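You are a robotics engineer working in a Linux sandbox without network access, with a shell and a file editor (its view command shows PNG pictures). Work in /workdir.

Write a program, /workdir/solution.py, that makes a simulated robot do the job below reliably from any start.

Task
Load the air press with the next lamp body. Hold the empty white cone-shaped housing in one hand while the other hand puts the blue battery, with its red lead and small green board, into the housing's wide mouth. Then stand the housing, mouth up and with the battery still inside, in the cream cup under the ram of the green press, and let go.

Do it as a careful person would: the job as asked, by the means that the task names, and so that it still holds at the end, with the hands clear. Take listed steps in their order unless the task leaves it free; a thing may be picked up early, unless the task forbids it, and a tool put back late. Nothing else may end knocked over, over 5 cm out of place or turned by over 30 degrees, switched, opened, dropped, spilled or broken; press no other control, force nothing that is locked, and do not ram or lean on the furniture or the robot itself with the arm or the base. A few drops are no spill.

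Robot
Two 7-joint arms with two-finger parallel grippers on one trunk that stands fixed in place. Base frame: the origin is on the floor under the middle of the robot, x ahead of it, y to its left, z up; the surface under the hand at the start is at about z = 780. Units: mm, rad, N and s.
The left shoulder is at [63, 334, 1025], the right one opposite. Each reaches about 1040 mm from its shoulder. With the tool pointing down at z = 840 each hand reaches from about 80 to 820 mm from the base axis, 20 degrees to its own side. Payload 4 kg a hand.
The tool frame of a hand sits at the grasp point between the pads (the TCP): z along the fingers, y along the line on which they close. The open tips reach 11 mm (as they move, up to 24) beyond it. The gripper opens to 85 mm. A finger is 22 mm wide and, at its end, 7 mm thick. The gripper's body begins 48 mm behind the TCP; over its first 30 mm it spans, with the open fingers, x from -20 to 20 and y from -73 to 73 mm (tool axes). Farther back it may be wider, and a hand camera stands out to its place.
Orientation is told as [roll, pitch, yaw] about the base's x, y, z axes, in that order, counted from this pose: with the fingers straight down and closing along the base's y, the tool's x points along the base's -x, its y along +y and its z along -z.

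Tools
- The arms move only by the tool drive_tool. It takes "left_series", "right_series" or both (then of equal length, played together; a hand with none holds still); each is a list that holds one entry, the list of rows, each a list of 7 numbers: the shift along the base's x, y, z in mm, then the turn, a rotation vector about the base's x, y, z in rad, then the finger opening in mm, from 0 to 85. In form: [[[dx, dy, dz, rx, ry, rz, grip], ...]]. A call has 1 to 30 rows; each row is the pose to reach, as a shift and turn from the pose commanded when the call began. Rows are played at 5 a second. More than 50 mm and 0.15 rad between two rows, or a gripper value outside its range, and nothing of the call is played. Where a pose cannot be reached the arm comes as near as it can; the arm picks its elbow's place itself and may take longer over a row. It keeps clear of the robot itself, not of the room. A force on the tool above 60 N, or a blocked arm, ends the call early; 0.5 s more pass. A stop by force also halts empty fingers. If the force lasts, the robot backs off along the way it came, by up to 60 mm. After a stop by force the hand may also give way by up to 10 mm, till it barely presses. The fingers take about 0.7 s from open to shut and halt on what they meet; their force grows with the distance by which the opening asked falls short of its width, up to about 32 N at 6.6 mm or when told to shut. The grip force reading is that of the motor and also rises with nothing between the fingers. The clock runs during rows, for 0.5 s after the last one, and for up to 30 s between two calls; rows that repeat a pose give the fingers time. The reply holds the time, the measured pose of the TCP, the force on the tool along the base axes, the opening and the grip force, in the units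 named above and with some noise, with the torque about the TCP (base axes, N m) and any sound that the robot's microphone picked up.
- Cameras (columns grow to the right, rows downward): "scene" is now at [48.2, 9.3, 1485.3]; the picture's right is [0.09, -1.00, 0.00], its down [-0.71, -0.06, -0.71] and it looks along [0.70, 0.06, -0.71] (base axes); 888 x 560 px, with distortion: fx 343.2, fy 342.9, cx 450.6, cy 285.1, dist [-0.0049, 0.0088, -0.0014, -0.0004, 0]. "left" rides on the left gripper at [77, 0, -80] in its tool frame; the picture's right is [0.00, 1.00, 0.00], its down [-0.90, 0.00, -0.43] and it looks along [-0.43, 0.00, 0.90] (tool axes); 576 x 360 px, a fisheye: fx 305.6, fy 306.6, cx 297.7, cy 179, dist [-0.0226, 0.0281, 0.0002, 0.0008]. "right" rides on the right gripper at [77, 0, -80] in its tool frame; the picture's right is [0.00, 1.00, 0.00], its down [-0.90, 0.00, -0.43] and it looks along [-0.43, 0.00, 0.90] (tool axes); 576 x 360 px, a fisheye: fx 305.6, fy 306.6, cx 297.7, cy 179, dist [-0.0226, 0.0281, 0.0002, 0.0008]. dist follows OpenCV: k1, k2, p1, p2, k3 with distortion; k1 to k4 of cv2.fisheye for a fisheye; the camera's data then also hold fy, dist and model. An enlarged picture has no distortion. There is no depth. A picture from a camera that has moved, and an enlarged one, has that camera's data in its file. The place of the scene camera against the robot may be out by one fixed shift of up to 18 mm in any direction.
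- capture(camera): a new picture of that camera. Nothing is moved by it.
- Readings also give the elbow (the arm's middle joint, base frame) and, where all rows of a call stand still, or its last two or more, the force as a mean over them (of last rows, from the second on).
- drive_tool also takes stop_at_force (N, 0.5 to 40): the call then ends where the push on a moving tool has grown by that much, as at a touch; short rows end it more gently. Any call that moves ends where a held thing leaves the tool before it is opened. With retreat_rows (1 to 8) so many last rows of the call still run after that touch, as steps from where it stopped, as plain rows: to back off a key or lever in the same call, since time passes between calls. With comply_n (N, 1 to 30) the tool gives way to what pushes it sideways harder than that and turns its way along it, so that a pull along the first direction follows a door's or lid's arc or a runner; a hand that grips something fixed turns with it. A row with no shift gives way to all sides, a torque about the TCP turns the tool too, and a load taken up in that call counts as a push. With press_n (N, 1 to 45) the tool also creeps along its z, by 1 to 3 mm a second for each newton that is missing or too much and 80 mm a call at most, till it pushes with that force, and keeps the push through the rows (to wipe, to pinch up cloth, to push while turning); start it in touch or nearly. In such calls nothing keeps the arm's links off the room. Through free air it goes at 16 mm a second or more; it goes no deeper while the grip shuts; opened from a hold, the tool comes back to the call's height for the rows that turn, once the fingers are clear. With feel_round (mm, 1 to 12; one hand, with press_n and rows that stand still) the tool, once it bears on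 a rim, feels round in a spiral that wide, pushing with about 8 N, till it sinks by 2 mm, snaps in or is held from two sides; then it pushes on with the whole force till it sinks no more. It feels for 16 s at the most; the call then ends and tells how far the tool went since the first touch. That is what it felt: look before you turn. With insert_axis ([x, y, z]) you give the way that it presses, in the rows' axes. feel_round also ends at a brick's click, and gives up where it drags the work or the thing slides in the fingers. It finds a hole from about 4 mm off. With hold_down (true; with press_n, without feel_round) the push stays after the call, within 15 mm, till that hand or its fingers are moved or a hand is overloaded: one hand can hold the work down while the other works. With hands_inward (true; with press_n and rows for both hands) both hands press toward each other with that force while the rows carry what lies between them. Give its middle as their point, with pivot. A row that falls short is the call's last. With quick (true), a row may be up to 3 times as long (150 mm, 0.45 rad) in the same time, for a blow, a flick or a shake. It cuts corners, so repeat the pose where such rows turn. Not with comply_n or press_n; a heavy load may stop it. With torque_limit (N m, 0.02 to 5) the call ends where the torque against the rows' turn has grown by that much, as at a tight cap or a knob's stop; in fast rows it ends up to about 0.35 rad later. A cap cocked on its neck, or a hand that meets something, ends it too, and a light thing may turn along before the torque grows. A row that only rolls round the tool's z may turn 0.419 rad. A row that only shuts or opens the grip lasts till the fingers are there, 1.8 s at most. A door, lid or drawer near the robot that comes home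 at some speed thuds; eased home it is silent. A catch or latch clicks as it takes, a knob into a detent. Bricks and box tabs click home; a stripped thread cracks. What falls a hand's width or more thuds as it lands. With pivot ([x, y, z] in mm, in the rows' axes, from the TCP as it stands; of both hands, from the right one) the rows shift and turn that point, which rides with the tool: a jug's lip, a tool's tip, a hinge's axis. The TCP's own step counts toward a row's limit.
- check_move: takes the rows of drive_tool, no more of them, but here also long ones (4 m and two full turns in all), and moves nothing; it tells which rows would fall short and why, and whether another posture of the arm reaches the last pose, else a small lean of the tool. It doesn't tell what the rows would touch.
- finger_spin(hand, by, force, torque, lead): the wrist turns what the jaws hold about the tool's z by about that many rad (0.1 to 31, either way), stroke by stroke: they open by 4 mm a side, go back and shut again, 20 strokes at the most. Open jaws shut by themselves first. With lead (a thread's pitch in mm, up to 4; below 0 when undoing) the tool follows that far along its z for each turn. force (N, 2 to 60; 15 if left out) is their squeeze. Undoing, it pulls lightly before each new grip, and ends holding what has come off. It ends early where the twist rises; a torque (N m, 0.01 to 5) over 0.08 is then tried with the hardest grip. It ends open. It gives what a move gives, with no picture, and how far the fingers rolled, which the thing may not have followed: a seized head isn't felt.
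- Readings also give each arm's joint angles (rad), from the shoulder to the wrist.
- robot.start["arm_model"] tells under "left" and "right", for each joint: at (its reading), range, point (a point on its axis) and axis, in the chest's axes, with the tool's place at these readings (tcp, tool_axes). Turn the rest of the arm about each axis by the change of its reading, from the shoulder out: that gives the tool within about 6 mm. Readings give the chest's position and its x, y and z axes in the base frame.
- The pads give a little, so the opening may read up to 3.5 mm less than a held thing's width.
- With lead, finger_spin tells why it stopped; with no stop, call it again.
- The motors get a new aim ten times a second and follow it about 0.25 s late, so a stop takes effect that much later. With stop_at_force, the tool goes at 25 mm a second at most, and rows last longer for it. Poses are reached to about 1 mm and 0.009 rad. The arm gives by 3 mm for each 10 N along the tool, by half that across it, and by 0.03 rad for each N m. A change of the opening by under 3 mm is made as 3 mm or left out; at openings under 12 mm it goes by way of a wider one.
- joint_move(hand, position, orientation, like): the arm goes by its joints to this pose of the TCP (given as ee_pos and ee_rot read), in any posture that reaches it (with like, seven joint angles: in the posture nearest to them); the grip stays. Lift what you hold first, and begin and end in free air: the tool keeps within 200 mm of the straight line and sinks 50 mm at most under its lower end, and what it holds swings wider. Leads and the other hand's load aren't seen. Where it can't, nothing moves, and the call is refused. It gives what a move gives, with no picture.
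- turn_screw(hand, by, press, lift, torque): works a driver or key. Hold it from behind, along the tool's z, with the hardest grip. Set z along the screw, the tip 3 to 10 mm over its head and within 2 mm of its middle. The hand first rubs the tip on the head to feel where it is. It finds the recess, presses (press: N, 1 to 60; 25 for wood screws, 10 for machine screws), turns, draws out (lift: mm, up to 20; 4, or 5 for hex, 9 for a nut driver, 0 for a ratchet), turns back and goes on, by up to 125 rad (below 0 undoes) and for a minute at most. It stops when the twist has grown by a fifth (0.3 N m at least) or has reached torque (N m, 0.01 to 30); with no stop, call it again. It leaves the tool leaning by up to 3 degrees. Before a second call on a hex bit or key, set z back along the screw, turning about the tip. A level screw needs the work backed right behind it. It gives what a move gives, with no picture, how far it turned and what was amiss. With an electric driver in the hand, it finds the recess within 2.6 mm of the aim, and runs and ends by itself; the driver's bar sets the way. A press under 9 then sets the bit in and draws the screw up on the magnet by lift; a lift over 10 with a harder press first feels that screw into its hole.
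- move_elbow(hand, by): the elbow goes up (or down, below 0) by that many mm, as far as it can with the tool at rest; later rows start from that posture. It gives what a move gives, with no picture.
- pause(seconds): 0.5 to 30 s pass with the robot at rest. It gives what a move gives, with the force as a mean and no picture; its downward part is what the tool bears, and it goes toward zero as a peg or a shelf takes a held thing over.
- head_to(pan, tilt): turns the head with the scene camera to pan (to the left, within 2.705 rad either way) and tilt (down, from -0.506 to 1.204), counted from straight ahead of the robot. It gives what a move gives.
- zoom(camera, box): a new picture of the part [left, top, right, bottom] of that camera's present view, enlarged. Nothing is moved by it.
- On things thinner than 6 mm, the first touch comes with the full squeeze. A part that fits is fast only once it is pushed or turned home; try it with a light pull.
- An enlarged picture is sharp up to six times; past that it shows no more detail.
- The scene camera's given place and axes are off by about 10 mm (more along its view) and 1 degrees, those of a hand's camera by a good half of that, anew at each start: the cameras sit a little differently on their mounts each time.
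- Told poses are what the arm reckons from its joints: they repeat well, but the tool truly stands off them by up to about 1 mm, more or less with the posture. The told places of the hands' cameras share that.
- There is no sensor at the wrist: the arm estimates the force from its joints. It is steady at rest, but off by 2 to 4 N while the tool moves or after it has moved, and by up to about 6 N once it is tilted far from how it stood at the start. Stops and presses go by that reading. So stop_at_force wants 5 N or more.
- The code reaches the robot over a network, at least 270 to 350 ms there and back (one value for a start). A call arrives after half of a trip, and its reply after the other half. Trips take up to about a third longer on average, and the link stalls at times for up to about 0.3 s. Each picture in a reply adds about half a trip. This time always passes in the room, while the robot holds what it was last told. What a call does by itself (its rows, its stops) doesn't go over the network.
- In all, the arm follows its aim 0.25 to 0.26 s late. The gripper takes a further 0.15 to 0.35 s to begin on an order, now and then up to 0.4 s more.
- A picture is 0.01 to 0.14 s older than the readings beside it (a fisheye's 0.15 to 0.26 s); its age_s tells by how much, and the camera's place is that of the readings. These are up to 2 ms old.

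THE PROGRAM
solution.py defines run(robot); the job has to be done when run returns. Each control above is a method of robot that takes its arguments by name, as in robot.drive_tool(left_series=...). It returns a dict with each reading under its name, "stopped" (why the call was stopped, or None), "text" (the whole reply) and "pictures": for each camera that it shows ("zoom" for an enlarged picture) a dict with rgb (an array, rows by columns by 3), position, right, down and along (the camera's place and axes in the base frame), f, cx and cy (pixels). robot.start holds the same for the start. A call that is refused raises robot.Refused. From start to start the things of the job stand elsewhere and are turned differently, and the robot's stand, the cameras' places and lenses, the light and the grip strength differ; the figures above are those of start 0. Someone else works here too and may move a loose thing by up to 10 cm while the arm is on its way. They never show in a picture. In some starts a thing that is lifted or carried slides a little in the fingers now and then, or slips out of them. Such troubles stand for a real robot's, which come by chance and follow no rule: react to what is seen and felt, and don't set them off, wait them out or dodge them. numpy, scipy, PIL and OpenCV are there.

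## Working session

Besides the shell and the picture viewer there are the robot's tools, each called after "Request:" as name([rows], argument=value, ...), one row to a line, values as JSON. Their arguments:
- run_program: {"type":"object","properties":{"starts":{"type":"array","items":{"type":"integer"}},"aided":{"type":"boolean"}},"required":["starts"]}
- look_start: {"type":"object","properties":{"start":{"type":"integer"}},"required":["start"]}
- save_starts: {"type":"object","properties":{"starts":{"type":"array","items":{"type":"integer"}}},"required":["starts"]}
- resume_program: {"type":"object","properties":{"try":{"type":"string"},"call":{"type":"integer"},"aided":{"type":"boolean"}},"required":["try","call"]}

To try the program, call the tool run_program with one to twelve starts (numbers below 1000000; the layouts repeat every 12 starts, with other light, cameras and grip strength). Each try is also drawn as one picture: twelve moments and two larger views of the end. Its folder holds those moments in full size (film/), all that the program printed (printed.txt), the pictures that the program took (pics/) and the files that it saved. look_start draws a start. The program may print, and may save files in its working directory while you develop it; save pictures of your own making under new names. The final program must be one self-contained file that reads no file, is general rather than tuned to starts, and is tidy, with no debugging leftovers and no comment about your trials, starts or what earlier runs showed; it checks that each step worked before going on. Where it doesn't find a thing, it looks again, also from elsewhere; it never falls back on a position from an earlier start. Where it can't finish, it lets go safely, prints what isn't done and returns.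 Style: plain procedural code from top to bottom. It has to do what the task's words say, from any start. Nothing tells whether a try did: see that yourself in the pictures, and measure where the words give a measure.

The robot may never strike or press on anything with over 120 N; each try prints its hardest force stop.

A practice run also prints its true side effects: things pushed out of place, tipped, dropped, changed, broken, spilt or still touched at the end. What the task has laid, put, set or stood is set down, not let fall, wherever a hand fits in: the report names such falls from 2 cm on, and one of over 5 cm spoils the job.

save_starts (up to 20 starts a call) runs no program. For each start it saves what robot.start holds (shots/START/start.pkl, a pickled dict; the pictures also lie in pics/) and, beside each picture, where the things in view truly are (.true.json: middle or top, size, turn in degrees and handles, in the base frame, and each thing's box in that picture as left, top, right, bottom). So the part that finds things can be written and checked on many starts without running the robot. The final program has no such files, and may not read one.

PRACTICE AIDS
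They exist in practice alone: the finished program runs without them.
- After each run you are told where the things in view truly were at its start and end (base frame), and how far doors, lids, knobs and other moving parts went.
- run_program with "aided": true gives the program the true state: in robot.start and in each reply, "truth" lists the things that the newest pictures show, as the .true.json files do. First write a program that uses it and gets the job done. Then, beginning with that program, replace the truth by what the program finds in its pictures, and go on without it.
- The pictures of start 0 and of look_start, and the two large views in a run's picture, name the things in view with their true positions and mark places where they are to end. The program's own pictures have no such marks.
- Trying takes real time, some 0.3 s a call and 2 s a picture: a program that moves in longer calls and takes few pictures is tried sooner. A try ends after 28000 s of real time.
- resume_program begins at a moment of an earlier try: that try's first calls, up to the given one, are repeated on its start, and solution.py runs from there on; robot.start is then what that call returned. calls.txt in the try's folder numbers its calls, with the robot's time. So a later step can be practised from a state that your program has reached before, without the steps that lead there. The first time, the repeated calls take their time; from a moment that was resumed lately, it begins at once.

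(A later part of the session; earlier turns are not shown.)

Request:
run_program(starts=[50,51,52,53,54,55,56,57,58,59,60,61])

```text
start 50: the program ran to its end; ended at 144 s after 82 calls; force stops 0; side effects: none; picture: runs/019_start50/film.png
truly, at the start (base frame, mm): fitted housing middle [580.0, -100.0, 816.0], turned -90.0 degrees; battery middle [750.0, 100.0, 812.0], turned -90.0 degrees; press nest top [826.0, -346.0, 871.0], turned -78.0 degrees
truly, at the end (base frame, mm): fitted housing middle [826.0, -346.0, 907.0], turned -121.0 degrees; battery middle [821.0, -347.0, 909.0], turned -169.0 degrees; press nest top [826.0, -346.0, 871.0], turned -78.0 degrees; battery lead middle [805.0, -354.0, 945.0], turned to -0.7 degrees (shut 0.0, open 110.0); battery lead middle [814.0, -355.0, 948.0], turned to 0.9 degrees (shut 0.0, open 110.0); driver board middle [806.0, -351.0, 928.0], turned to 0.6 degrees (shut 0.0, open 170.0); battery lead middle [823.0, -353.0, 949.0], turned to -3.1 degrees (shut 0.0, open 110.0); battery lead middle [824.0, -349.0, 945.0], turned to 0.4 degrees (shut 0.0, open 110.0); press ram middle [826.0, -346.0, 1079.0], slid to 0.0 (shut 0.0, open 105.0); thin nylon block middle [755.0, -328.0, 840.0], turned -78.0 degrees; green press button middle [746.0, -241.0, 857.0], slid to -0.0 (shut 0.0, open 5.0); air hose middle [883.0, -316.0, 913.0]; thick nylon block middle [883.0, -316.0, 848.0], turned -78.0 degrees; red air valve lever middle [955.0, -580.0, 885.0], turned to 0.0 degrees (shut 0.0, open 90.0)
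truly, parts that move: driver board turns from 0 (shut) to 170 (open) degrees: 0 at the start, 0 to 1.6 on the way, 0.6 at the end; green press button slides from 0 (shut) to 5 (open) mm: -0 at the start, -0 to -0 on the way, -0 at the end; press ram slides from 0 (shut) to 105 (open) mm: 0 at the start, 0 to 0 on the way, 0 at the end; battery lead turns from 0 (shut) to 110 (open) degrees: 0.3 at the start, 0.3 to 0.3 on the way, 0.3 at the end; battery lead turns from 0 (shut) to 110 (open) degrees: -0 at the start, -0 to -0 on the way, -0 at the end; battery lead turns from 0 (shut) to 110 (open) degrees: 0.2 at the start, 0.2 to 0.2 on the way, 0.2 at the end; red air valve lever turns from 0 (shut) to 90 (open) degrees: 0 at the start, 0 to 0 on the way, 0 at the end; battery lead turns from 0 (shut) to 110 (open) degrees: 0.3 at the start, 0.3 to 0.3 on the way, 0.3 at the end
The housing stands in the cup of the press with the battery inside.

start 51: the program ran to its end; ended at 146 s after 87 calls; force stops 0; side effects: none; picture: runs/019_start51/film.png
truly, at the start (base frame, mm): fitted housing middle [480.0, -50.0, 816.0], turned -90.0 degrees; battery middle [650.0, 150.0, 812.0], turned -90.0 degrees; press nest top [726.0, -296.0, 871.0], turned -78.0 degrees; press ram middle [726.0, -296.0, 1079.0], slid to 0.0 (shut 0.0, open 105.0); green press button middle [646.0, -191.0, 857.0], slid to -0.0 (shut 0.0, open 5.0); thin nylon block middle [655.0, -278.0, 840.0], turned -78.0 degrees; driver board middle [650.0, 138.0, 834.0], turned to 0.0 degrees (shut 0.0, open 170.0); air hose middle [783.0, -266.0, 913.0]
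truly, at the end (base frame, mm): fitted housing middle [726.0, -296.0, 907.0], turned -139.0 degrees; battery middle [724.0, -303.0, 909.0], turned -177.0 degrees; press nest top [726.0, -296.0, 871.0], turned -78.0 degrees; battery lead middle [710.0, -314.0, 945.0], turned to -1.8 degrees (shut 0.0, open 110.0); battery lead middle [720.0, -317.0, 947.0], turned to 1.5 degrees (shut 0.0, open 110.0); driver board middle [711.0, -307.0, 929.0], turned to -3.4 degrees (shut 0.0, open 170.0); battery lead middle [729.0, -316.0, 947.0], turned to -0.5 degrees (shut 0.0, open 110.0); battery lead middle [730.0, -312.0, 944.0], turned to 0.1 degrees (shut 0.0, open 110.0); press ram middle [726.0, -296.0, 1079.0], slid to 0.0 (shut 0.0, open 105.0); thin nylon block middle [655.0, -278.0, 840.0], turned -78.0 degrees; green press button middle [646.0, -191.0, 857.0], slid to -0.0 (shut 0.0, open 5.0); air hose middle [783.0, -266.0, 913.0]; thick nylon block middle [783.0, -266.0, 848.0], turned -78.0 degrees; red air valve lever middle [855.0, -530.0, 885.0], turned to 0.0 degrees (shut 0.0, open 90.0)
truly, parts that move: press ram slides from 0 (shut) to 105 (open) mm: 0 at the start, 0 to 0 on the way, 0 at the end; green press button slides from 0 (shut) to 5 (open) mm: -0 at the start, -0 to -0 on the way, -0 at the end; driver board turns from 0 (shut) to 170 (open) degrees: 0 at the start, -3.4 to 0 on the way, -3.4 at the end; battery lead turns from 0 (shut) to 110 (open) degrees: 0.3 at the start, 0.3 to 0.3 on the way, 0.3 at the end; battery lead turns from 0 (shut) to 110 (open) degrees: 0.2 at the start, 0.2 to 0.2 on the way, 0.2 at the end; red air valve lever turns from 0 (shut) to 90 (open) degrees: 0 at the start, 0 to 0 on the way, 0 at the end; battery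 lead turns from 0 (shut) to 110 (open) degrees: -0 at the start, -0 to -0 on the way, -0 at the end; battery lead turns from 0 (shut) to 110 (open) degrees: 0 at the start, 0 to 0 on the way, 0 at the end
The housing stands in the cup of the press with the battery inside.

start 52: the program ran to its end; ended at 135 s after 82 calls; force stops 0; side effects: none; picture: runs/019_start52/film.png
truly, at the start (base frame, mm): fitted housing middle [530.0, -100.0, 816.0], turned -90.0 degrees; battery middle [700.0, 100.0, 812.0], turned -90.0 degrees; press nest top [776.0, -346.0, 871.0], turned -78.0 degrees; press ram middle [776.0, -346.0, 1079.0], slid to 0.0 (shut 0.0, open 105.0); driver board middle [700.0, 88.0, 834.0], turned to 0.0 degrees (shut 0.0, open 170.0); green press button middle [696.0, -241.0, 857.0], slid to -0.0 (shut 0.0, open 5.0); thin nylon block middle [705.0, -328.0, 840.0], turned -78.0 degrees; air hose middle [833.0, -316.0, 913.0]
truly, at the end (base frame, mm): fitted housing middle [775.0, -346.0, 907.0], turned -144.0 degrees; battery middle [771.0, -346.0, 909.0], turned -174.0 degrees; press nest top [776.0, -346.0, 871.0], turned -78.0 degrees; battery lead middle [754.0, -348.0, 946.0], turned to 1.0 degrees (shut 0.0, open 110.0); battery lead middle [763.0, -351.0, 949.0], turned to 1.0 degrees (shut 0.0, open 110.0); driver board middle [756.0, -347.0, 928.0], turned to 0.9 degrees (shut 0.0, open 170.0); battery lead middle [772.0, -351.0, 949.0], turned to 1.0 degrees (shut 0.0, open 110.0); battery lead middle [774.0, -347.0, 945.0], turned to 0.5 degrees (shut 0.0, open 110.0); press ram middle [776.0, -346.0, 1079.0], slid to 0.0 (shut 0.0, open 105.0); thin nylon block middle [705.0, -328.0, 840.0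], turned -78.0 degrees; green press button middle [696.0, -241.0, 857.0], slid to -0.0 (shut 0.0, open 5.0); air hose middle [833.0, -316.0, 913.0]; thick nylon block middle [833.0, -316.0, 848.0], turned -78.0 degrees; red air valve lever middle [905.0, -580.0, 885.0], turned to 0.0 degrees (shut 0.0, open 90.0)
truly, parts that move: press ram slides from 0 (shut) to 105 (open) mm: 0 at the start, 0 to 0 on the way, 0 at the end; driver board turns from 0 (shut) to 170 (open) degrees: 0 at the start, -0.3 to 0.9 on the way, 0.9 at the end; green press button slides from 0 (shut) to 5 (open) mm: -0 at the start, -0 to -0 on the way, -0 at the end; battery lead turns from 0 (shut) to 110 (open) degrees: 0.3 at the start, 0.3 to 0.3 on the way, 0.3 at the end; battery lead turns from 0 (shut) to 110 (open) degrees: -0 at the start, -0 to -0 on the way, -0 at the end; battery lead turns from 0 (shut) to 110 (open) degrees: 0.2 at the start, 0.2 to 0.2 on the way, 0.2 at the end; red air valve lever turns from 0 (shut) to 90 (open) degrees: 0 at the start, 0 to 0 on the way, 0 at the end; battery lead turns from 0 (shut) to 110 (open) degrees: 0 at the start, 0 to 0 on the way, 0 at the end
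The housing stands in the cup of the press with the battery inside.

start 53: the program ran to its end; ended at 145 s after 87 calls; force stops 0; side effects: none; picture: runs/019_start53/film.png
truly, at the start (base frame, mm): fitted housing middle [480.0, -50.0, 816.0], turned -90.0 degrees; battery middle [650.0, 150.0, 812.0], turned -90.0 degrees; press nest top [726.0, -296.0, 871.0], turned -78.0 degrees; press ram middle [726.0, -296.0, 1079.0], slid to 0.0 (shut 0.0, open 105.0); green press button middle [646.0, -191.0, 857.0], slid to -0.0 (shut 0.0, open 5.0); driver board middle [650.0, 138.0, 834.0], turned to 0.0 degrees (shut 0.0, open 170.0); thin nylon block middle [655.0, -278.0, 840.0], turned -78.0 degrees; air hose middle [783.0, -266.0, 913.0]
truly, at the end (base frame, mm): fitted housing middle [726.0, -296.0, 907.0], turned -139.0 degrees; battery middle [722.0, -298.0, 909.0], turned -155.0 degrees; press nest top [726.0, -296.0, 871.0], turned -78.0 degrees; battery lead middle [707.0, -308.0, 945.0], turned to -0.5 degrees (shut 0.0, open 110.0); battery lead middle [716.0, -307.0, 948.0], turned to 0.7 degrees (shut 0.0, open 110.0); driver board middle [708.0, -305.0, 928.0], turned to -0.4 degrees (shut 0.0, open 170.0); battery lead middle [725.0, -303.0, 949.0], turned to -1.3 degrees (shut 0.0, open 110.0); battery lead middle [725.0, -299.0, 945.0], turned to 0.8 degrees (shut 0.0, open 110.0); thin nylon block middle [655.0, -278.0, 840.0], turned -78.0 degrees; press ram middle [726.0, -296.0, 1079.0], slid to 0.0 (shut 0.0, open 105.0); green press button middle [646.0, -191.0, 857.0], slid to -0.0 (shut 0.0, open 5.0); air hose middle [783.0, -266.0, 913.0]; thick nylon block middle [783.0, -266.0, 848.0], turned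 -78.0 degrees; red air valve lever middle [855.0, -530.0, 885.0], turned to 0.0 degrees (shut 0.0, open 90.0)
truly, parts that move: press ram slides from 0 (shut) to 105 (open) mm: 0 at the start, 0 to 0 on the way, 0 at the end; green press button slides from 0 (shut) to 5 (open) mm: -0 at the start, -0 to -0 on the way, -0 at the end; driver board turns from 0 (shut) to 170 (open) degrees: 0 at the start, -0.5 to 0.6 on the way, -0.4 at the end; battery lead turns from 0 (shut) to 110 (open) degrees: 0.3 at the start, 0.3 to 0.3 on the way, 0.3 at the end; battery lead turns from 0 (shut) to 110 (open) degrees: -0 at the start, -0 to -0 on the way, -0 at the end; battery lead turns from 0 (shut) to 110 (open) degrees: 0.2 at the start, 0.2 to 0.2 on the way, 0.2 at the end; red air valve lever turns from 0 (shut) to 90 (open) degrees: 0 at the start, 0 to 0 on the way, 0 at the end; battery lead turns from 0 (shut) to 110 (open) degrees: 0 at the start, 0 to 0 on the way, 0 at the end
The housing stands in the cup of the press with the battery inside.

start 54: the program ran to its end; ended at 141 s after 82 calls; force stops 0; side effects: none; picture: runs/019_start54/film.png
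truly, at the start (base frame, mm): fitted housing middle [480.0, -50.0, 816.0], turned -90.0 degrees; battery middle [650.0, 150.0, 812.0], turned -90.0 degrees; press nest top [726.0, -296.0, 871.0], turned -78.0 degrees; press ram middle [726.0, -296.0, 1079.0], slid to 0.0 (shut 0.0, open 105.0); driver board middle [650.0, 138.0, 834.0], turned to 0.0 degrees (shut 0.0, open 170.0); green press button middle [646.0, -191.0, 857.0], slid to -0.0 (shut 0.0, open 5.0); thin nylon block middle [655.0, -278.0, 840.0], turned -78.0 degrees; air hose middle [783.0, -266.0, 913.0]
truly, at the end (base frame, mm): fitted housing middle [726.0, -295.0, 907.0], turned -139.0 degrees; battery middle [734.0, -293.0, 908.0], turned -163.0 degrees; press nest top [726.0, -296.0, 871.0], turned -78.0 degrees; driver board middle [729.0, -295.0, 931.0], turned to 0.9 degrees (shut 0.0, open 170.0); battery lead middle [735.0, -295.0, 948.0], turned to -0.5 degrees (shut 0.0, open 110.0); battery lead middle [745.0, -296.0, 947.0], turned to 0.9 degrees (shut 0.0, open 110.0); battery lead middle [753.0, -294.0, 943.0], turned to -1.0 degrees (shut 0.0, open 110.0); thin nylon block middle [655.0, -278.0, 840.0], turned -78.0 degrees; battery lead middle [752.0, -290.0, 939.0], turned to 1.4 degrees (shut 0.0, open 110.0); press ram middle [726.0, -296.0, 1079.0], slid to 0.0 (shut 0.0, open 105.0); green press button middle [646.0, -191.0, 857.0], slid to -0.0 (shut 0.0, open 5.0); air hose middle [783.0, -266.0, 913.0]; thick nylon block middle [783.0, -266.0, 848.0], turned -78.0 degrees; red air valve lever middle [855.0, -530.0, 885.0], turned to 0.0 degrees (shut 0.0, open 90.0)
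truly, parts that move: press ram slides from 0 (shut) to 105 (open) mm: 0 at the start, 0 to 0 on the way, 0 at the end; driver board turns from 0 (shut) to 170 (open) degrees: 0 at the start, 0 to 0.9 on the way, 0.9 at the end; green press button slides from 0 (shut) to 5 (open) mm: -0 at the start, -0 to -0 on the way, -0 at the end; battery lead turns from 0 (shut) to 110 (open) degrees: 0.3 at the start, 0.3 to 0.3 on the way, 0.3 at the end; battery lead turns from 0 (shut) to 110 (open) degrees: -0 at the start, -0 to -0 on the way, -0 at the end; battery lead turns from 0 (shut) to 110 (open) degrees: 0.2 at the start, 0.2 to 0.2 on the way, 0.2 at the end; red air valve lever turns from 0 (shut) to 90 (open) degrees: 0 at the start, 0 to 0 on the way, 0 at the end; battery lead turns from 0 (shut) to 110 (open) degrees: 0 at the start, 0 to 0 on the way, 0 at the end
The housing stands in the cup of the press with the battery inside.

start 55: the program ran to its end; ended at 146 s after 82 calls; force stops 0; side effects: none; picture: runs/019_start55/film.png
truly, at the start (base frame, mm): fitted housing middle [530.0, -150.0, 816.0], turned -90.0 degrees; battery middle [700.0, 50.0, 812.0], turned -90.0 degrees; press nest top [776.0, -396.0, 871.0], turned -78.0 degrees; green press button middle [696.0, -291.0, 857.0], slid to -0.0 (shut 0.0, open 5.0); press ram middle [776.0, -396.0, 1079.0], slid to 0.0 (shut 0.0, open 105.0); thin nylon block middle [705.0, -378.0, 840.0], turned -78.0 degrees; driver board middle [700.0, 38.0, 834.0], turned to 0.0 degrees (shut 0.0, open 170.0); air hose middle [833.0, -366.0, 913.0]; thick nylon block middle [833.0, -366.0, 848.0], turned -78.0 degrees
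truly, at the end (base frame, mm): fitted housing middle [776.0, -396.0, 907.0], turned -128.0 degrees; battery middle [772.0, -397.0, 909.0], turned -158.0 degrees; press nest top [776.0, -396.0, 871.0], turned -78.0 degrees; battery lead middle [757.0, -406.0, 946.0], turned to -0.4 degrees (shut 0.0, open 110.0); battery lead middle [766.0, -406.0, 949.0], turned to 1.0 degrees (shut 0.0, open 110.0); driver board middle [758.0, -403.0, 928.0], turned to 0.9 degrees (shut 0.0, open 170.0); battery lead middle [775.0, -402.0, 949.0], turned to -1.1 degrees (shut 0.0, open 110.0); battery lead middle [775.0, -398.0, 945.0], turned to 1.1 degrees (shut 0.0, open 110.0); press ram middle [776.0, -396.0, 1079.0], slid to 0.0 (shut 0.0, open 105.0); thin nylon block middle [705.0, -378.0, 840.0], turned -78.0 degrees; green press button middle [696.0, -291.0, 857.0], slid to -0.0 (shut 0.0, open 5.0); air hose middle [833.0, -366.0, 913.0]; thick nylon block middle [833.0, -366.0, 848.0], turned -78.0 degrees; red air valve lever middle [905.0, -630.0, 885.0], turned to 0.0 degrees (shut 0.0, open 90.0)
truly, parts that move: green press button slides from 0 (shut) to 5 (open) mm: -0 at the start, -0 to -0 on the way, -0 at the end; press ram slides from 0 (shut) to 105 (open) mm: 0 at the start, 0 to 0 on the way, 0 at the end; driver board turns from 0 (shut) to 170 (open) degrees: 0 at the start, 0 to 0.9 on the way, 0.9 at the end; battery lead turns from 0 (shut) to 110 (open) degrees: 0.3 at the start, 0.3 to 0.3 on the way, 0.3 at the end; battery lead turns from 0 (shut) to 110 (open) degrees: -0 at the start, -0 to -0 on the way, -0 at the end; battery lead turns from 0 (shut) to 110 (open) degrees: 0.2 at the start, 0.2 to 0.2 on the way, 0.2 at the end; red air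 valve lever turns from 0 (shut) to 90 (open) degrees: 0 at the start, 0 to 0 on the way, 0 at the end; battery lead turns from 0 (shut) to 110 (open) degrees: 0 at the start, 0 to 0 on the way, 0 at the end
The housing stands in the cup of the press with the battery inside.

start 56: the program ran to its end; ended at 137 s after 82 calls; force stops 0; side effects: none; picture: runs/019_start56/film.png
truly, at the start (base frame, mm): fitted housing middle [580.0, 0.0, 816.0], turned -90.0 degrees; battery middle [750.0, 200.0, 812.0], turned -90.0 degrees; press nest top [826.0, -246.0, 871.0], turned -78.0 degrees; driver board middle [750.0, 188.0, 834.0], turned to 0.0 degrees (shut 0.0, open 170.0)
truly, at the end (base frame, mm): fitted housing middle [826.0, -246.0, 907.0], turned -125.0 degrees; battery middle [821.0, -247.0, 909.0], turned -164.0 degrees; press nest top [826.0, -246.0, 871.0], turned -78.0 degrees; battery lead middle [805.0, -254.0, 946.0], turned to -0.0 degrees (shut 0.0, open 110.0); battery lead middle [814.0, -255.0, 949.0], turned to 1.0 degrees (shut 0.0, open 110.0); driver board middle [807.0, -251.0, 928.0], turned to 0.2 degrees (shut 0.0, open 170.0); battery lead middle [823.0, -253.0, 949.0], turned to 0.2 degrees (shut 0.0, open 110.0); battery lead middle [824.0, -249.0, 946.0], turned to 0.9 degrees (shut 0.0, open 110.0); thin nylon block middle [755.0, -228.0, 840.0], turned -78.0 degrees; press ram middle [826.0, -246.0, 1079.0], slid to 0.0 (shut 0.0, open 105.0); green press button middle [746.0, -141.0, 857.0], slid to -0.0 (shut 0.0, open 5.0); air hose middle [883.0, -216.0, 913.0]; thick nylon block middle [883.0, -216.0, 848.0], turned -78.0 degrees; red air valve lever middle [955.0, -480.0, 885.0],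 turned to 0.0 degrees (shut 0.0, open 90.0)
truly, parts that move: driver board turns from 0 (shut) to 170 (open) degrees: 0 at the start, -0.3 to 0.2 on the way, 0.2 at the end; green press button slides from 0 (shut) to 5 (open) mm: -0 at the start, -0 to -0 on the way, -0 at the end; press ram slides from 0 (shut) to 105 (open) mm: 0 at the start, 0 to 0 on the way, 0 at the end; battery lead turns from 0 (shut) to 110 (open) degrees: 0.3 at the start, 0.3 to 0.3 on the way, 0.3 at the end; battery lead turns from 0 (shut) to 110 (open) degrees: 0.2 at the start, 0.2 to 0.2 on the way, 0.2 at the end; red air valve lever turns from 0 (shut) to 90 (open) degrees: 0 at the start, 0 to 0 on the way, 0 at the end; battery lead turns from 0 (shut) to 110 (open) degrees: -0 at the start, -0 to -0 on the way, -0 at the end; battery lead turns from 0 (shut) to 110 (open) degrees: 0 at the start, 0 to 0 on the way, 0 at the end
The housing stands in the cup of the press with the battery inside.

start 57: the program ran to its end; ended at 142 s after 82 calls; force stops 0; side effects: none; picture: runs/019_start57/film.png
truly, at the start (base frame, mm): fitted housing middle [480.0, -100.0, 816.0], turned -90.0 degrees; battery middle [650.0, 100.0, 812.0], turned -90.0 degrees; press nest top [726.0, -346.0, 871.0], turned -78.0 degrees; press ram middle [726.0, -346.0, 1079.0], slid to 0.0 (shut 0.0, open 105.0); green press button middle [646.0, -241.0, 857.0], slid to -0.0 (shut 0.0, open 5.0); driver board middle [650.0, 88.0, 834.0], turned to 0.0 degrees (shut 0.0, open 170.0)
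truly, at the end (base frame, mm): fitted housing middle [725.0, -346.0, 907.0], turned -139.0 degrees; battery middle [721.0, -348.0, 909.0], turned -154.0 degrees; press nest top [726.0, -346.0, 871.0], turned -78.0 degrees; battery lead middle [706.0, -357.0, 946.0], turned to -0.2 degrees (shut 0.0, open 110.0); battery lead middle [715.0, -356.0, 949.0], turned to 0.8 degrees (shut 0.0, open 110.0); driver board middle [707.0, -354.0, 928.0], turned to -0.7 degrees (shut 0.0, open 170.0); battery lead middle [724.0, -353.0, 949.0], turned to -0.2 degrees (shut 0.0, open 110.0); battery lead middle [724.0, -349.0, 945.0], turned to 0.8 degrees (shut 0.0, open 110.0); thin nylon block middle [655.0, -328.0, 840.0], turned -78.0 degrees; press ram middle [726.0, -346.0, 1079.0], slid to 0.0 (shut 0.0, open 105.0); green press button middle [646.0, -241.0, 857.0], slid to -0.0 (shut 0.0, open 5.0); air hose middle [783.0, -316.0, 913.0]; thick nylon block middle [783.0, -316.0, 848.0], turned -78.0 degrees; red air valve lever middle [855.0, -580.0, 885.0], turned to 0.0 degrees (shut 0.0, open 90.0)
truly, parts that move: press ram slides from 0 (shut) to 105 (open) mm: 0 at the start, 0 to 0 on the way, 0 at the end; green press button slides from 0 (shut) to 5 (open) mm: -0 at the start, -0 to -0 on the way, -0 at the end; driver board turns from 0 (shut) to 170 (open) degrees: 0 at the start, -0.7 to 0 on the way, -0.7 at the end; battery lead turns from 0 (shut) to 110 (open) degrees: 0.3 at the start, 0.3 to 0.3 on the way, 0.3 at the end; battery lead turns from 0 (shut) to 110 (open) degrees: -0 at the start, -0 to -0 on the way, -0 at the end; battery lead turns from 0 (shut) to 110 (open) degrees: 0.2 at the start, 0.2 to 0.2 on the way, 0.2 at the end; red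 air valve lever turns from 0 (shut) to 90 (open) degrees: 0 at the start, 0 to 0 on the way, 0 at the end; battery lead turns from 0 (shut) to 110 (open) degrees: 0 at the start, 0 to 0 on the way, 0 at the end
The housing stands in the cup of the press with the battery inside.

start 58: the program ran to its end; ended at 136 s after 82 calls; force stops 0; side effects: none; picture: runs/019_start58/film.png
truly, at the start (base frame, mm): fitted housing middle [480.0, -50.0, 816.0], turned -90.0 degrees; battery middle [650.0, 150.0, 812.0], turned -90.0 degrees; press nest top [726.0, -296.0, 871.0], turned -78.0 degrees; press ram middle [726.0, -296.0, 1079.0], slid to 0.0 (shut 0.0, open 105.0); driver board middle [650.0, 138.0, 834.0], turned to 0.0 degrees (shut 0.0, open 170.0); green press button middle [646.0, -191.0, 857.0], slid to -0.0 (shut 0.0, open 5.0); thin nylon block middle [655.0, -278.0, 840.0], turned -78.0 degrees
truly, at the end (base frame, mm): fitted housing middle [726.0, -295.0, 907.0], turned -145.0 degrees; battery middle [722.0, -301.0, 910.0], turned -170.0 degrees; press nest top [726.0, -296.0, 871.0], turned -78.0 degrees; battery lead middle [708.0, -312.0, 946.0], turned to -1.0 degrees (shut 0.0, open 110.0); battery lead middle [717.0, -314.0, 948.0], turned to 0.5 degrees (shut 0.0, open 110.0); driver board middle [708.0, -306.0, 929.0], turned to -3.1 degrees (shut 0.0, open 170.0); battery lead middle [726.0, -312.0, 948.0], turned to -0.6 degrees (shut 0.0, open 110.0); battery lead middle [727.0, -308.0, 945.0], turned to 0.5 degrees (shut 0.0, open 110.0); press ram middle [726.0, -296.0, 1079.0], slid to 0.0 (shut 0.0, open 105.0); thin nylon block middle [655.0, -278.0, 840.0], turned -78.0 degrees; green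 press button middle [646.0, -191.0, 857.0], slid to -0.0 (shut 0.0, open 5.0); air hose middle [783.0, -266.0, 913.0]; thick nylon block middle [783.0, -266.0, 848.0], turned -78.0 degrees; red air valve lever middle [855.0, -530.0, 885.0], turned to 0.0 degrees (shut 0.0, open 90.0)
truly, parts that move: press ram slides from 0 (shut) to 105 (open) mm: 0 at the start, 0 to 0 on the way, 0 at the end; driver board turns from 0 (shut) to 170 (open) degrees: 0 at the start, -3.1 to 0.3 on the way, -3.1 at the end; green press button slides from 0 (shut) to 5 (open) mm: -0 at the start, -0 to -0 on the way, -0 at the end; battery lead turns from 0 (shut) to 110 (open) degrees: 0.3 at the start, 0.3 to 0.3 on the way, 0.3 at the end; battery lead turns from 0 (shut) to 110 (open) degrees: -0 at the start, -0 to -0 on the way, -0 at the end; battery lead turns from 0 (shut) to 110 (open) degrees: 0.2 at the start, 0.2 to 0.2 on the way, 0.2 at the end; red air valve lever turns from 0 (shut) to 90 (open) degrees: 0 at the start, 0 to 0 on the way, 0 at the end; battery lead turns from 0 (shut) to 110 (open) degrees: 0 at the start, 0 to 0 on the way, 0 at the end
The housing stands in the cup of the press with the battery inside.

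start 59: the program ran to its end; ended at 138 s after 82 calls; force stops 0; side effects: none; picture: runs/019_start59/film.png
truly, at the start (base frame, mm): fitted housing middle [480.0, -150.0, 816.0], turned -90.0 degrees; battery middle [650.0, 50.0, 812.0], turned -90.0 degrees; press nest top [726.0, -396.0, 871.0], turned -78.0 degrees; press ram middle [726.0, -396.0, 1079.0], slid to 0.0 (shut 0.0, open 105.0); green press button middle [646.0, -291.0, 857.0], slid to -0.0 (shut 0.0, open 5.0); thin nylon block middle [655.0, -378.0, 840.0], turned -78.0 degrees; driver board middle [650.0, 38.0, 834.0], turned to 0.0 degrees (shut 0.0, open 170.0); air hose middle [783.0, -366.0, 913.0]
truly, at the end (base frame, mm): fitted housing middle [725.0, -395.0, 907.0], turned -136.0 degrees; battery middle [732.0, -390.0, 908.0], turned -160.0 degrees; press nest top [726.0, -396.0, 871.0], turned -78.0 degrees; driver board middle [726.0, -389.0, 931.0], turned to -0.4 degrees (shut 0.0, open 170.0); battery lead middle [731.0, -388.0, 949.0], turned to -0.4 degrees (shut 0.0, open 110.0); battery lead middle [741.0, -388.0, 948.0], turned to 0.8 degrees (shut 0.0, open 110.0); battery lead middle [749.0, -385.0, 944.0], turned to -0.4 degrees (shut 0.0, open 110.0); battery lead middle [748.0, -382.0, 940.0], turned to 1.0 degrees (shut 0.0, open 110.0); thin nylon block middle [655.0, -378.0, 840.0], turned -78.0 degrees; press ram middle [726.0, -396.0, 1079.0], slid to 0.0 (shut 0.0, open 105.0); green press button middle [646.0, -291.0, 857.0], slid to -0.0 (shut 0.0, open 5.0); air hose middle [783.0, -366.0, 913.0]; thick nylon block middle [783.0, -366.0, 848.0], turned -78.0 degrees; red air valve lever middle [855.0, -630.0, 885.0],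 turned to 0.0 degrees (shut 0.0, open 90.0)
truly, parts that move: press ram slides from 0 (shut) to 105 (open) mm: 0 at the start, 0 to 0 on the way, 0 at the end; green press button slides from 0 (shut) to 5 (open) mm: -0 at the start, -0 to -0 on the way, -0 at the end; driver board turns from 0 (shut) to 170 (open) degrees: 0 at the start, -0.7 to 0 on the way, -0.4 at the end; battery lead turns from 0 (shut) to 110 (open) degrees: 0.3 at the start, 0.3 to 0.3 on the way, 0.3 at the end; battery lead turns from 0 (shut) to 110 (open) degrees: -0 at the start, -0 to -0 on the way, -0 at the end; battery lead turns from 0 (shut) to 110 (open) degrees: 0.2 at the start, 0.2 to 0.2 on the way, 0.2 at the end; red air valve lever turns from 0 (shut) to 90 (open) degrees: 0 at the start, 0 to 0 on the way, 0 at the end; battery lead turns from 0 (shut) to 110 (open) degrees: 0 at the start, 0 to 0 on the way, 0 at the end
The housing stands in the cup of the press with the battery inside.

start 60: the program ran to its end; ended at 141 s after 82 calls; force stops 0; side effects: none; picture: runs/019_start60/film.png
truly, at the start (base frame, mm): fitted housing middle [530.0, -50.0, 816.0], turned -90.0 degrees; battery middle [700.0, 150.0, 812.0], turned -90.0 degrees; press nest top [776.0, -296.0, 871.0], turned -78.0 degrees; driver board middle [700.0, 138.0, 834.0], turned to 0.0 degrees (shut 0.0, open 170.0); press ram middle [776.0, -296.0, 1079.0], slid to 0.0 (shut 0.0, open 105.0)
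truly, at the end (base frame, mm): fitted housing middle [776.0, -296.0, 907.0], turned -142.0 degrees; battery middle [771.0, -297.0, 909.0], turned -154.0 degrees; press nest top [776.0, -296.0, 871.0], turned -78.0 degrees; battery lead middle [756.0, -304.0, 946.0], turned to 0.4 degrees (shut 0.0, open 110.0); battery lead middle [765.0, -304.0, 949.0], turned to 0.9 degrees (shut 0.0, open 110.0); driver board middle [757.0, -303.0, 928.0], turned to 1.1 degrees (shut 0.0, open 170.0); battery lead middle [773.0, -300.0, 949.0], turned to -0.6 degrees (shut 0.0, open 110.0); battery lead middle [774.0, -296.0, 945.0], turned to 0.6 degrees (shut 0.0, open 110.0); press ram middle [776.0, -296.0, 1079.0], slid to 0.0 (shut 0.0, open 105.0); thin nylon block middle [705.0, -278.0, 840.0], turned -78.0 degrees; green press button middle [696.0, -191.0, 857.0], slid to -0.0 (shut 0.0, open 5.0); air hose middle [833.0, -266.0, 913.0]; thick nylon block middle [833.0, -266.0, 848.0], turned -78.0 degrees; red air valve lever middle [905.0, -530.0, 885.0], turned to 0.0 degrees (shut 0.0, open 90.0)
truly, parts that move: driver board turns from 0 (shut) to 170 (open) degrees: 0 at the start, -0.3 to 1.1 on the way, 1.1 at the end; press ram slides from 0 (shut) to 105 (open) mm: 0 at the start, 0 to 0 on the way, 0 at the end; green press button slides from 0 (shut) to 5 (open) mm: -0 at the start, -0 to -0 on the way, -0 at the end; battery lead turns from 0 (shut) to 110 (open) degrees: 0.3 at the start, 0.3 to 0.3 on the way, 0.3 at the end; battery lead turns from 0 (shut) to 110 (open) degrees: -0 at the start, -0 to -0 on the way, -0 at the end; battery lead turns from 0 (shut) to 110 (open) degrees: 0.2 at the start, 0.2 to 0.2 on the way, 0.2 at the end; red air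 valve lever turns from 0 (shut) to 90 (open) degrees: 0 at the start, 0 to 0 on the way, 0 at the end; battery lead turns from 0 (shut) to 110 (open) degrees: 0.3 at the start, 0.3 to 0.3 on the way, 0.3 at the end
The housing stands in the cup of the press with the battery inside.

start 61: the program ran to its end; ended at 138 s after 82 calls; force stops 0; side effects: none; picture: runs/019_start61/film.png
truly, at the start (base frame, mm): fitted housing middle [480.0, -50.0, 816.0], turned -90.0 degrees; battery middle [650.0, 150.0, 812.0], turned -90.0 degrees; press nest top [726.0, -296.0, 871.0], turned -78.0 degrees; press ram middle [726.0, -296.0, 1079.0], slid to 0.0 (shut 0.0, open 105.0); green press button middle [646.0, -191.0, 857.0], slid to -0.0 (shut 0.0, open 5.0); thin nylon block middle [655.0, -278.0, 840.0], turned -78.0 degrees; driver board middle [650.0, 138.0, 834.0], turned to 0.0 degrees (shut 0.0, open 170.0); air hose middle [783.0, -266.0, 913.0]
truly, at the end (base frame, mm): fitted housing middle [726.0, -296.0, 907.0], turned -144.0 degrees; battery middle [722.0, -297.0, 909.0], turned -172.0 degrees; press nest top [726.0, -296.0, 871.0], turned -78.0 degrees; battery lead middle [705.0, -303.0, 946.0], turned to -0.2 degrees (shut 0.0, open 110.0); battery lead middle [715.0, -305.0, 949.0], turned to 1.0 degrees (shut 0.0, open 110.0); driver board middle [707.0, -300.0, 928.0], turned to -0.6 degrees (shut 0.0, open 170.0); battery lead middle [724.0, -304.0, 949.0], turned to -0.2 degrees (shut 0.0, open 110.0); battery lead middle [725.0, -300.0, 945.0], turned to 0.6 degrees (shut 0.0, open 110.0); thin nylon block middle [655.0, -278.0, 840.0], turned -78.0 degrees; press ram middle [726.0, -296.0, 1079.0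], slid to 0.0 (shut 0.0, open 105.0); green press button middle [646.0, -191.0, 857.0], slid to -0.0 (shut 0.0, open 5.0); air hose middle [783.0, -266.0, 913.0]; thick nylon block middle [783.0, -266.0, 848.0], turned -78.0 degrees; red air valve lever middle [855.0, -530.0, 885.0], turned to 0.0 degrees (shut 0.0, open 90.0)
truly, parts that move: press ram slides from 0 (shut) to 105 (open) mm: 0 at the start, 0 to 0 on the way, 0 at the end; green press button slides from 0 (shut) to 5 (open) mm: -0 at the start, -0 to -0 on the way, -0 at the end; driver board turns from 0 (shut) to 170 (open) degrees: 0 at the start, -0.6 to 0 on the way, -0.6 at the end; battery lead turns from 0 (shut) to 110 (open) degrees: 0.3 at the start, 0.3 to 0.3 on the way, 0.3 at the end; battery lead turns from 0 (shut) to 110 (open) degrees: 0.2 at the start, 0.2 to 0.2 on the way, 0.2 at the end; red air valve lever turns from 0 (shut) to 90 (open) degrees: 0 at the start, 0 to 0 on the way, 0 at the end; battery lead turns from 0 (shut) to 110 (open) degrees: -0 at the start, -0 to -0 on the way, -0 at the end; battery lead turns from 0 (shut) to 110 (open) degrees: 0 at the start, 0 to 0 on the way, 0 at the end
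The housing stands in the cup of the press with the battery inside.
```

```bash
cd /workdir && cmp solution.py dev/main.py && echo same && wc -l solution.py && ls runs | tail -20 && cat runs/019_start51/printed.txt && tail -30 runs/019_start51/calls.txt | cut -c1-220
```

```text
same
935 solution.py
016_start42
016_start43
017_start41
017_start42
017_start43
017_start44
018_start43
018_start44
019_start50
019_start51
019_start52
019_start53
019_start54
019_start55
019_start56
019_start57
019_start58
019_start59
019_start60
019_start61
The housing stands in the cup of the press with the battery inside.
58 97.2 s zoom
59 98.7 s drive_tool
60 102.7 s drive_tool
61 104.1 s drive_tool
62 106.4 s drive_tool
63 108.6 s drive_tool
64 108.9 s capture
65 109.4 s zoom
66 111.9 s drive_tool
67 114.2 s drive_tool
68 117.3 s drive_tool
69 119.3 s drive_tool
70 119.6 s capture
71 120.1 s zoom
72 122.7 s drive_tool
73 124.7 s drive_tool
74 125.0 s capture
75 125.4 s zoom
76 126.9 s drive_tool
77 130.9 s drive_tool
78 132.3 s drive_tool
79 132.6 s capture
80 133.1 s zoom
81 134.8 s drive_tool
82 138.8 s drive_tool
83 140.4 s drive_tool
84 142.2 s drive_tool
85 142.5 s capture
86 143.2 s zoom
87 145.3 s drive_tool
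```

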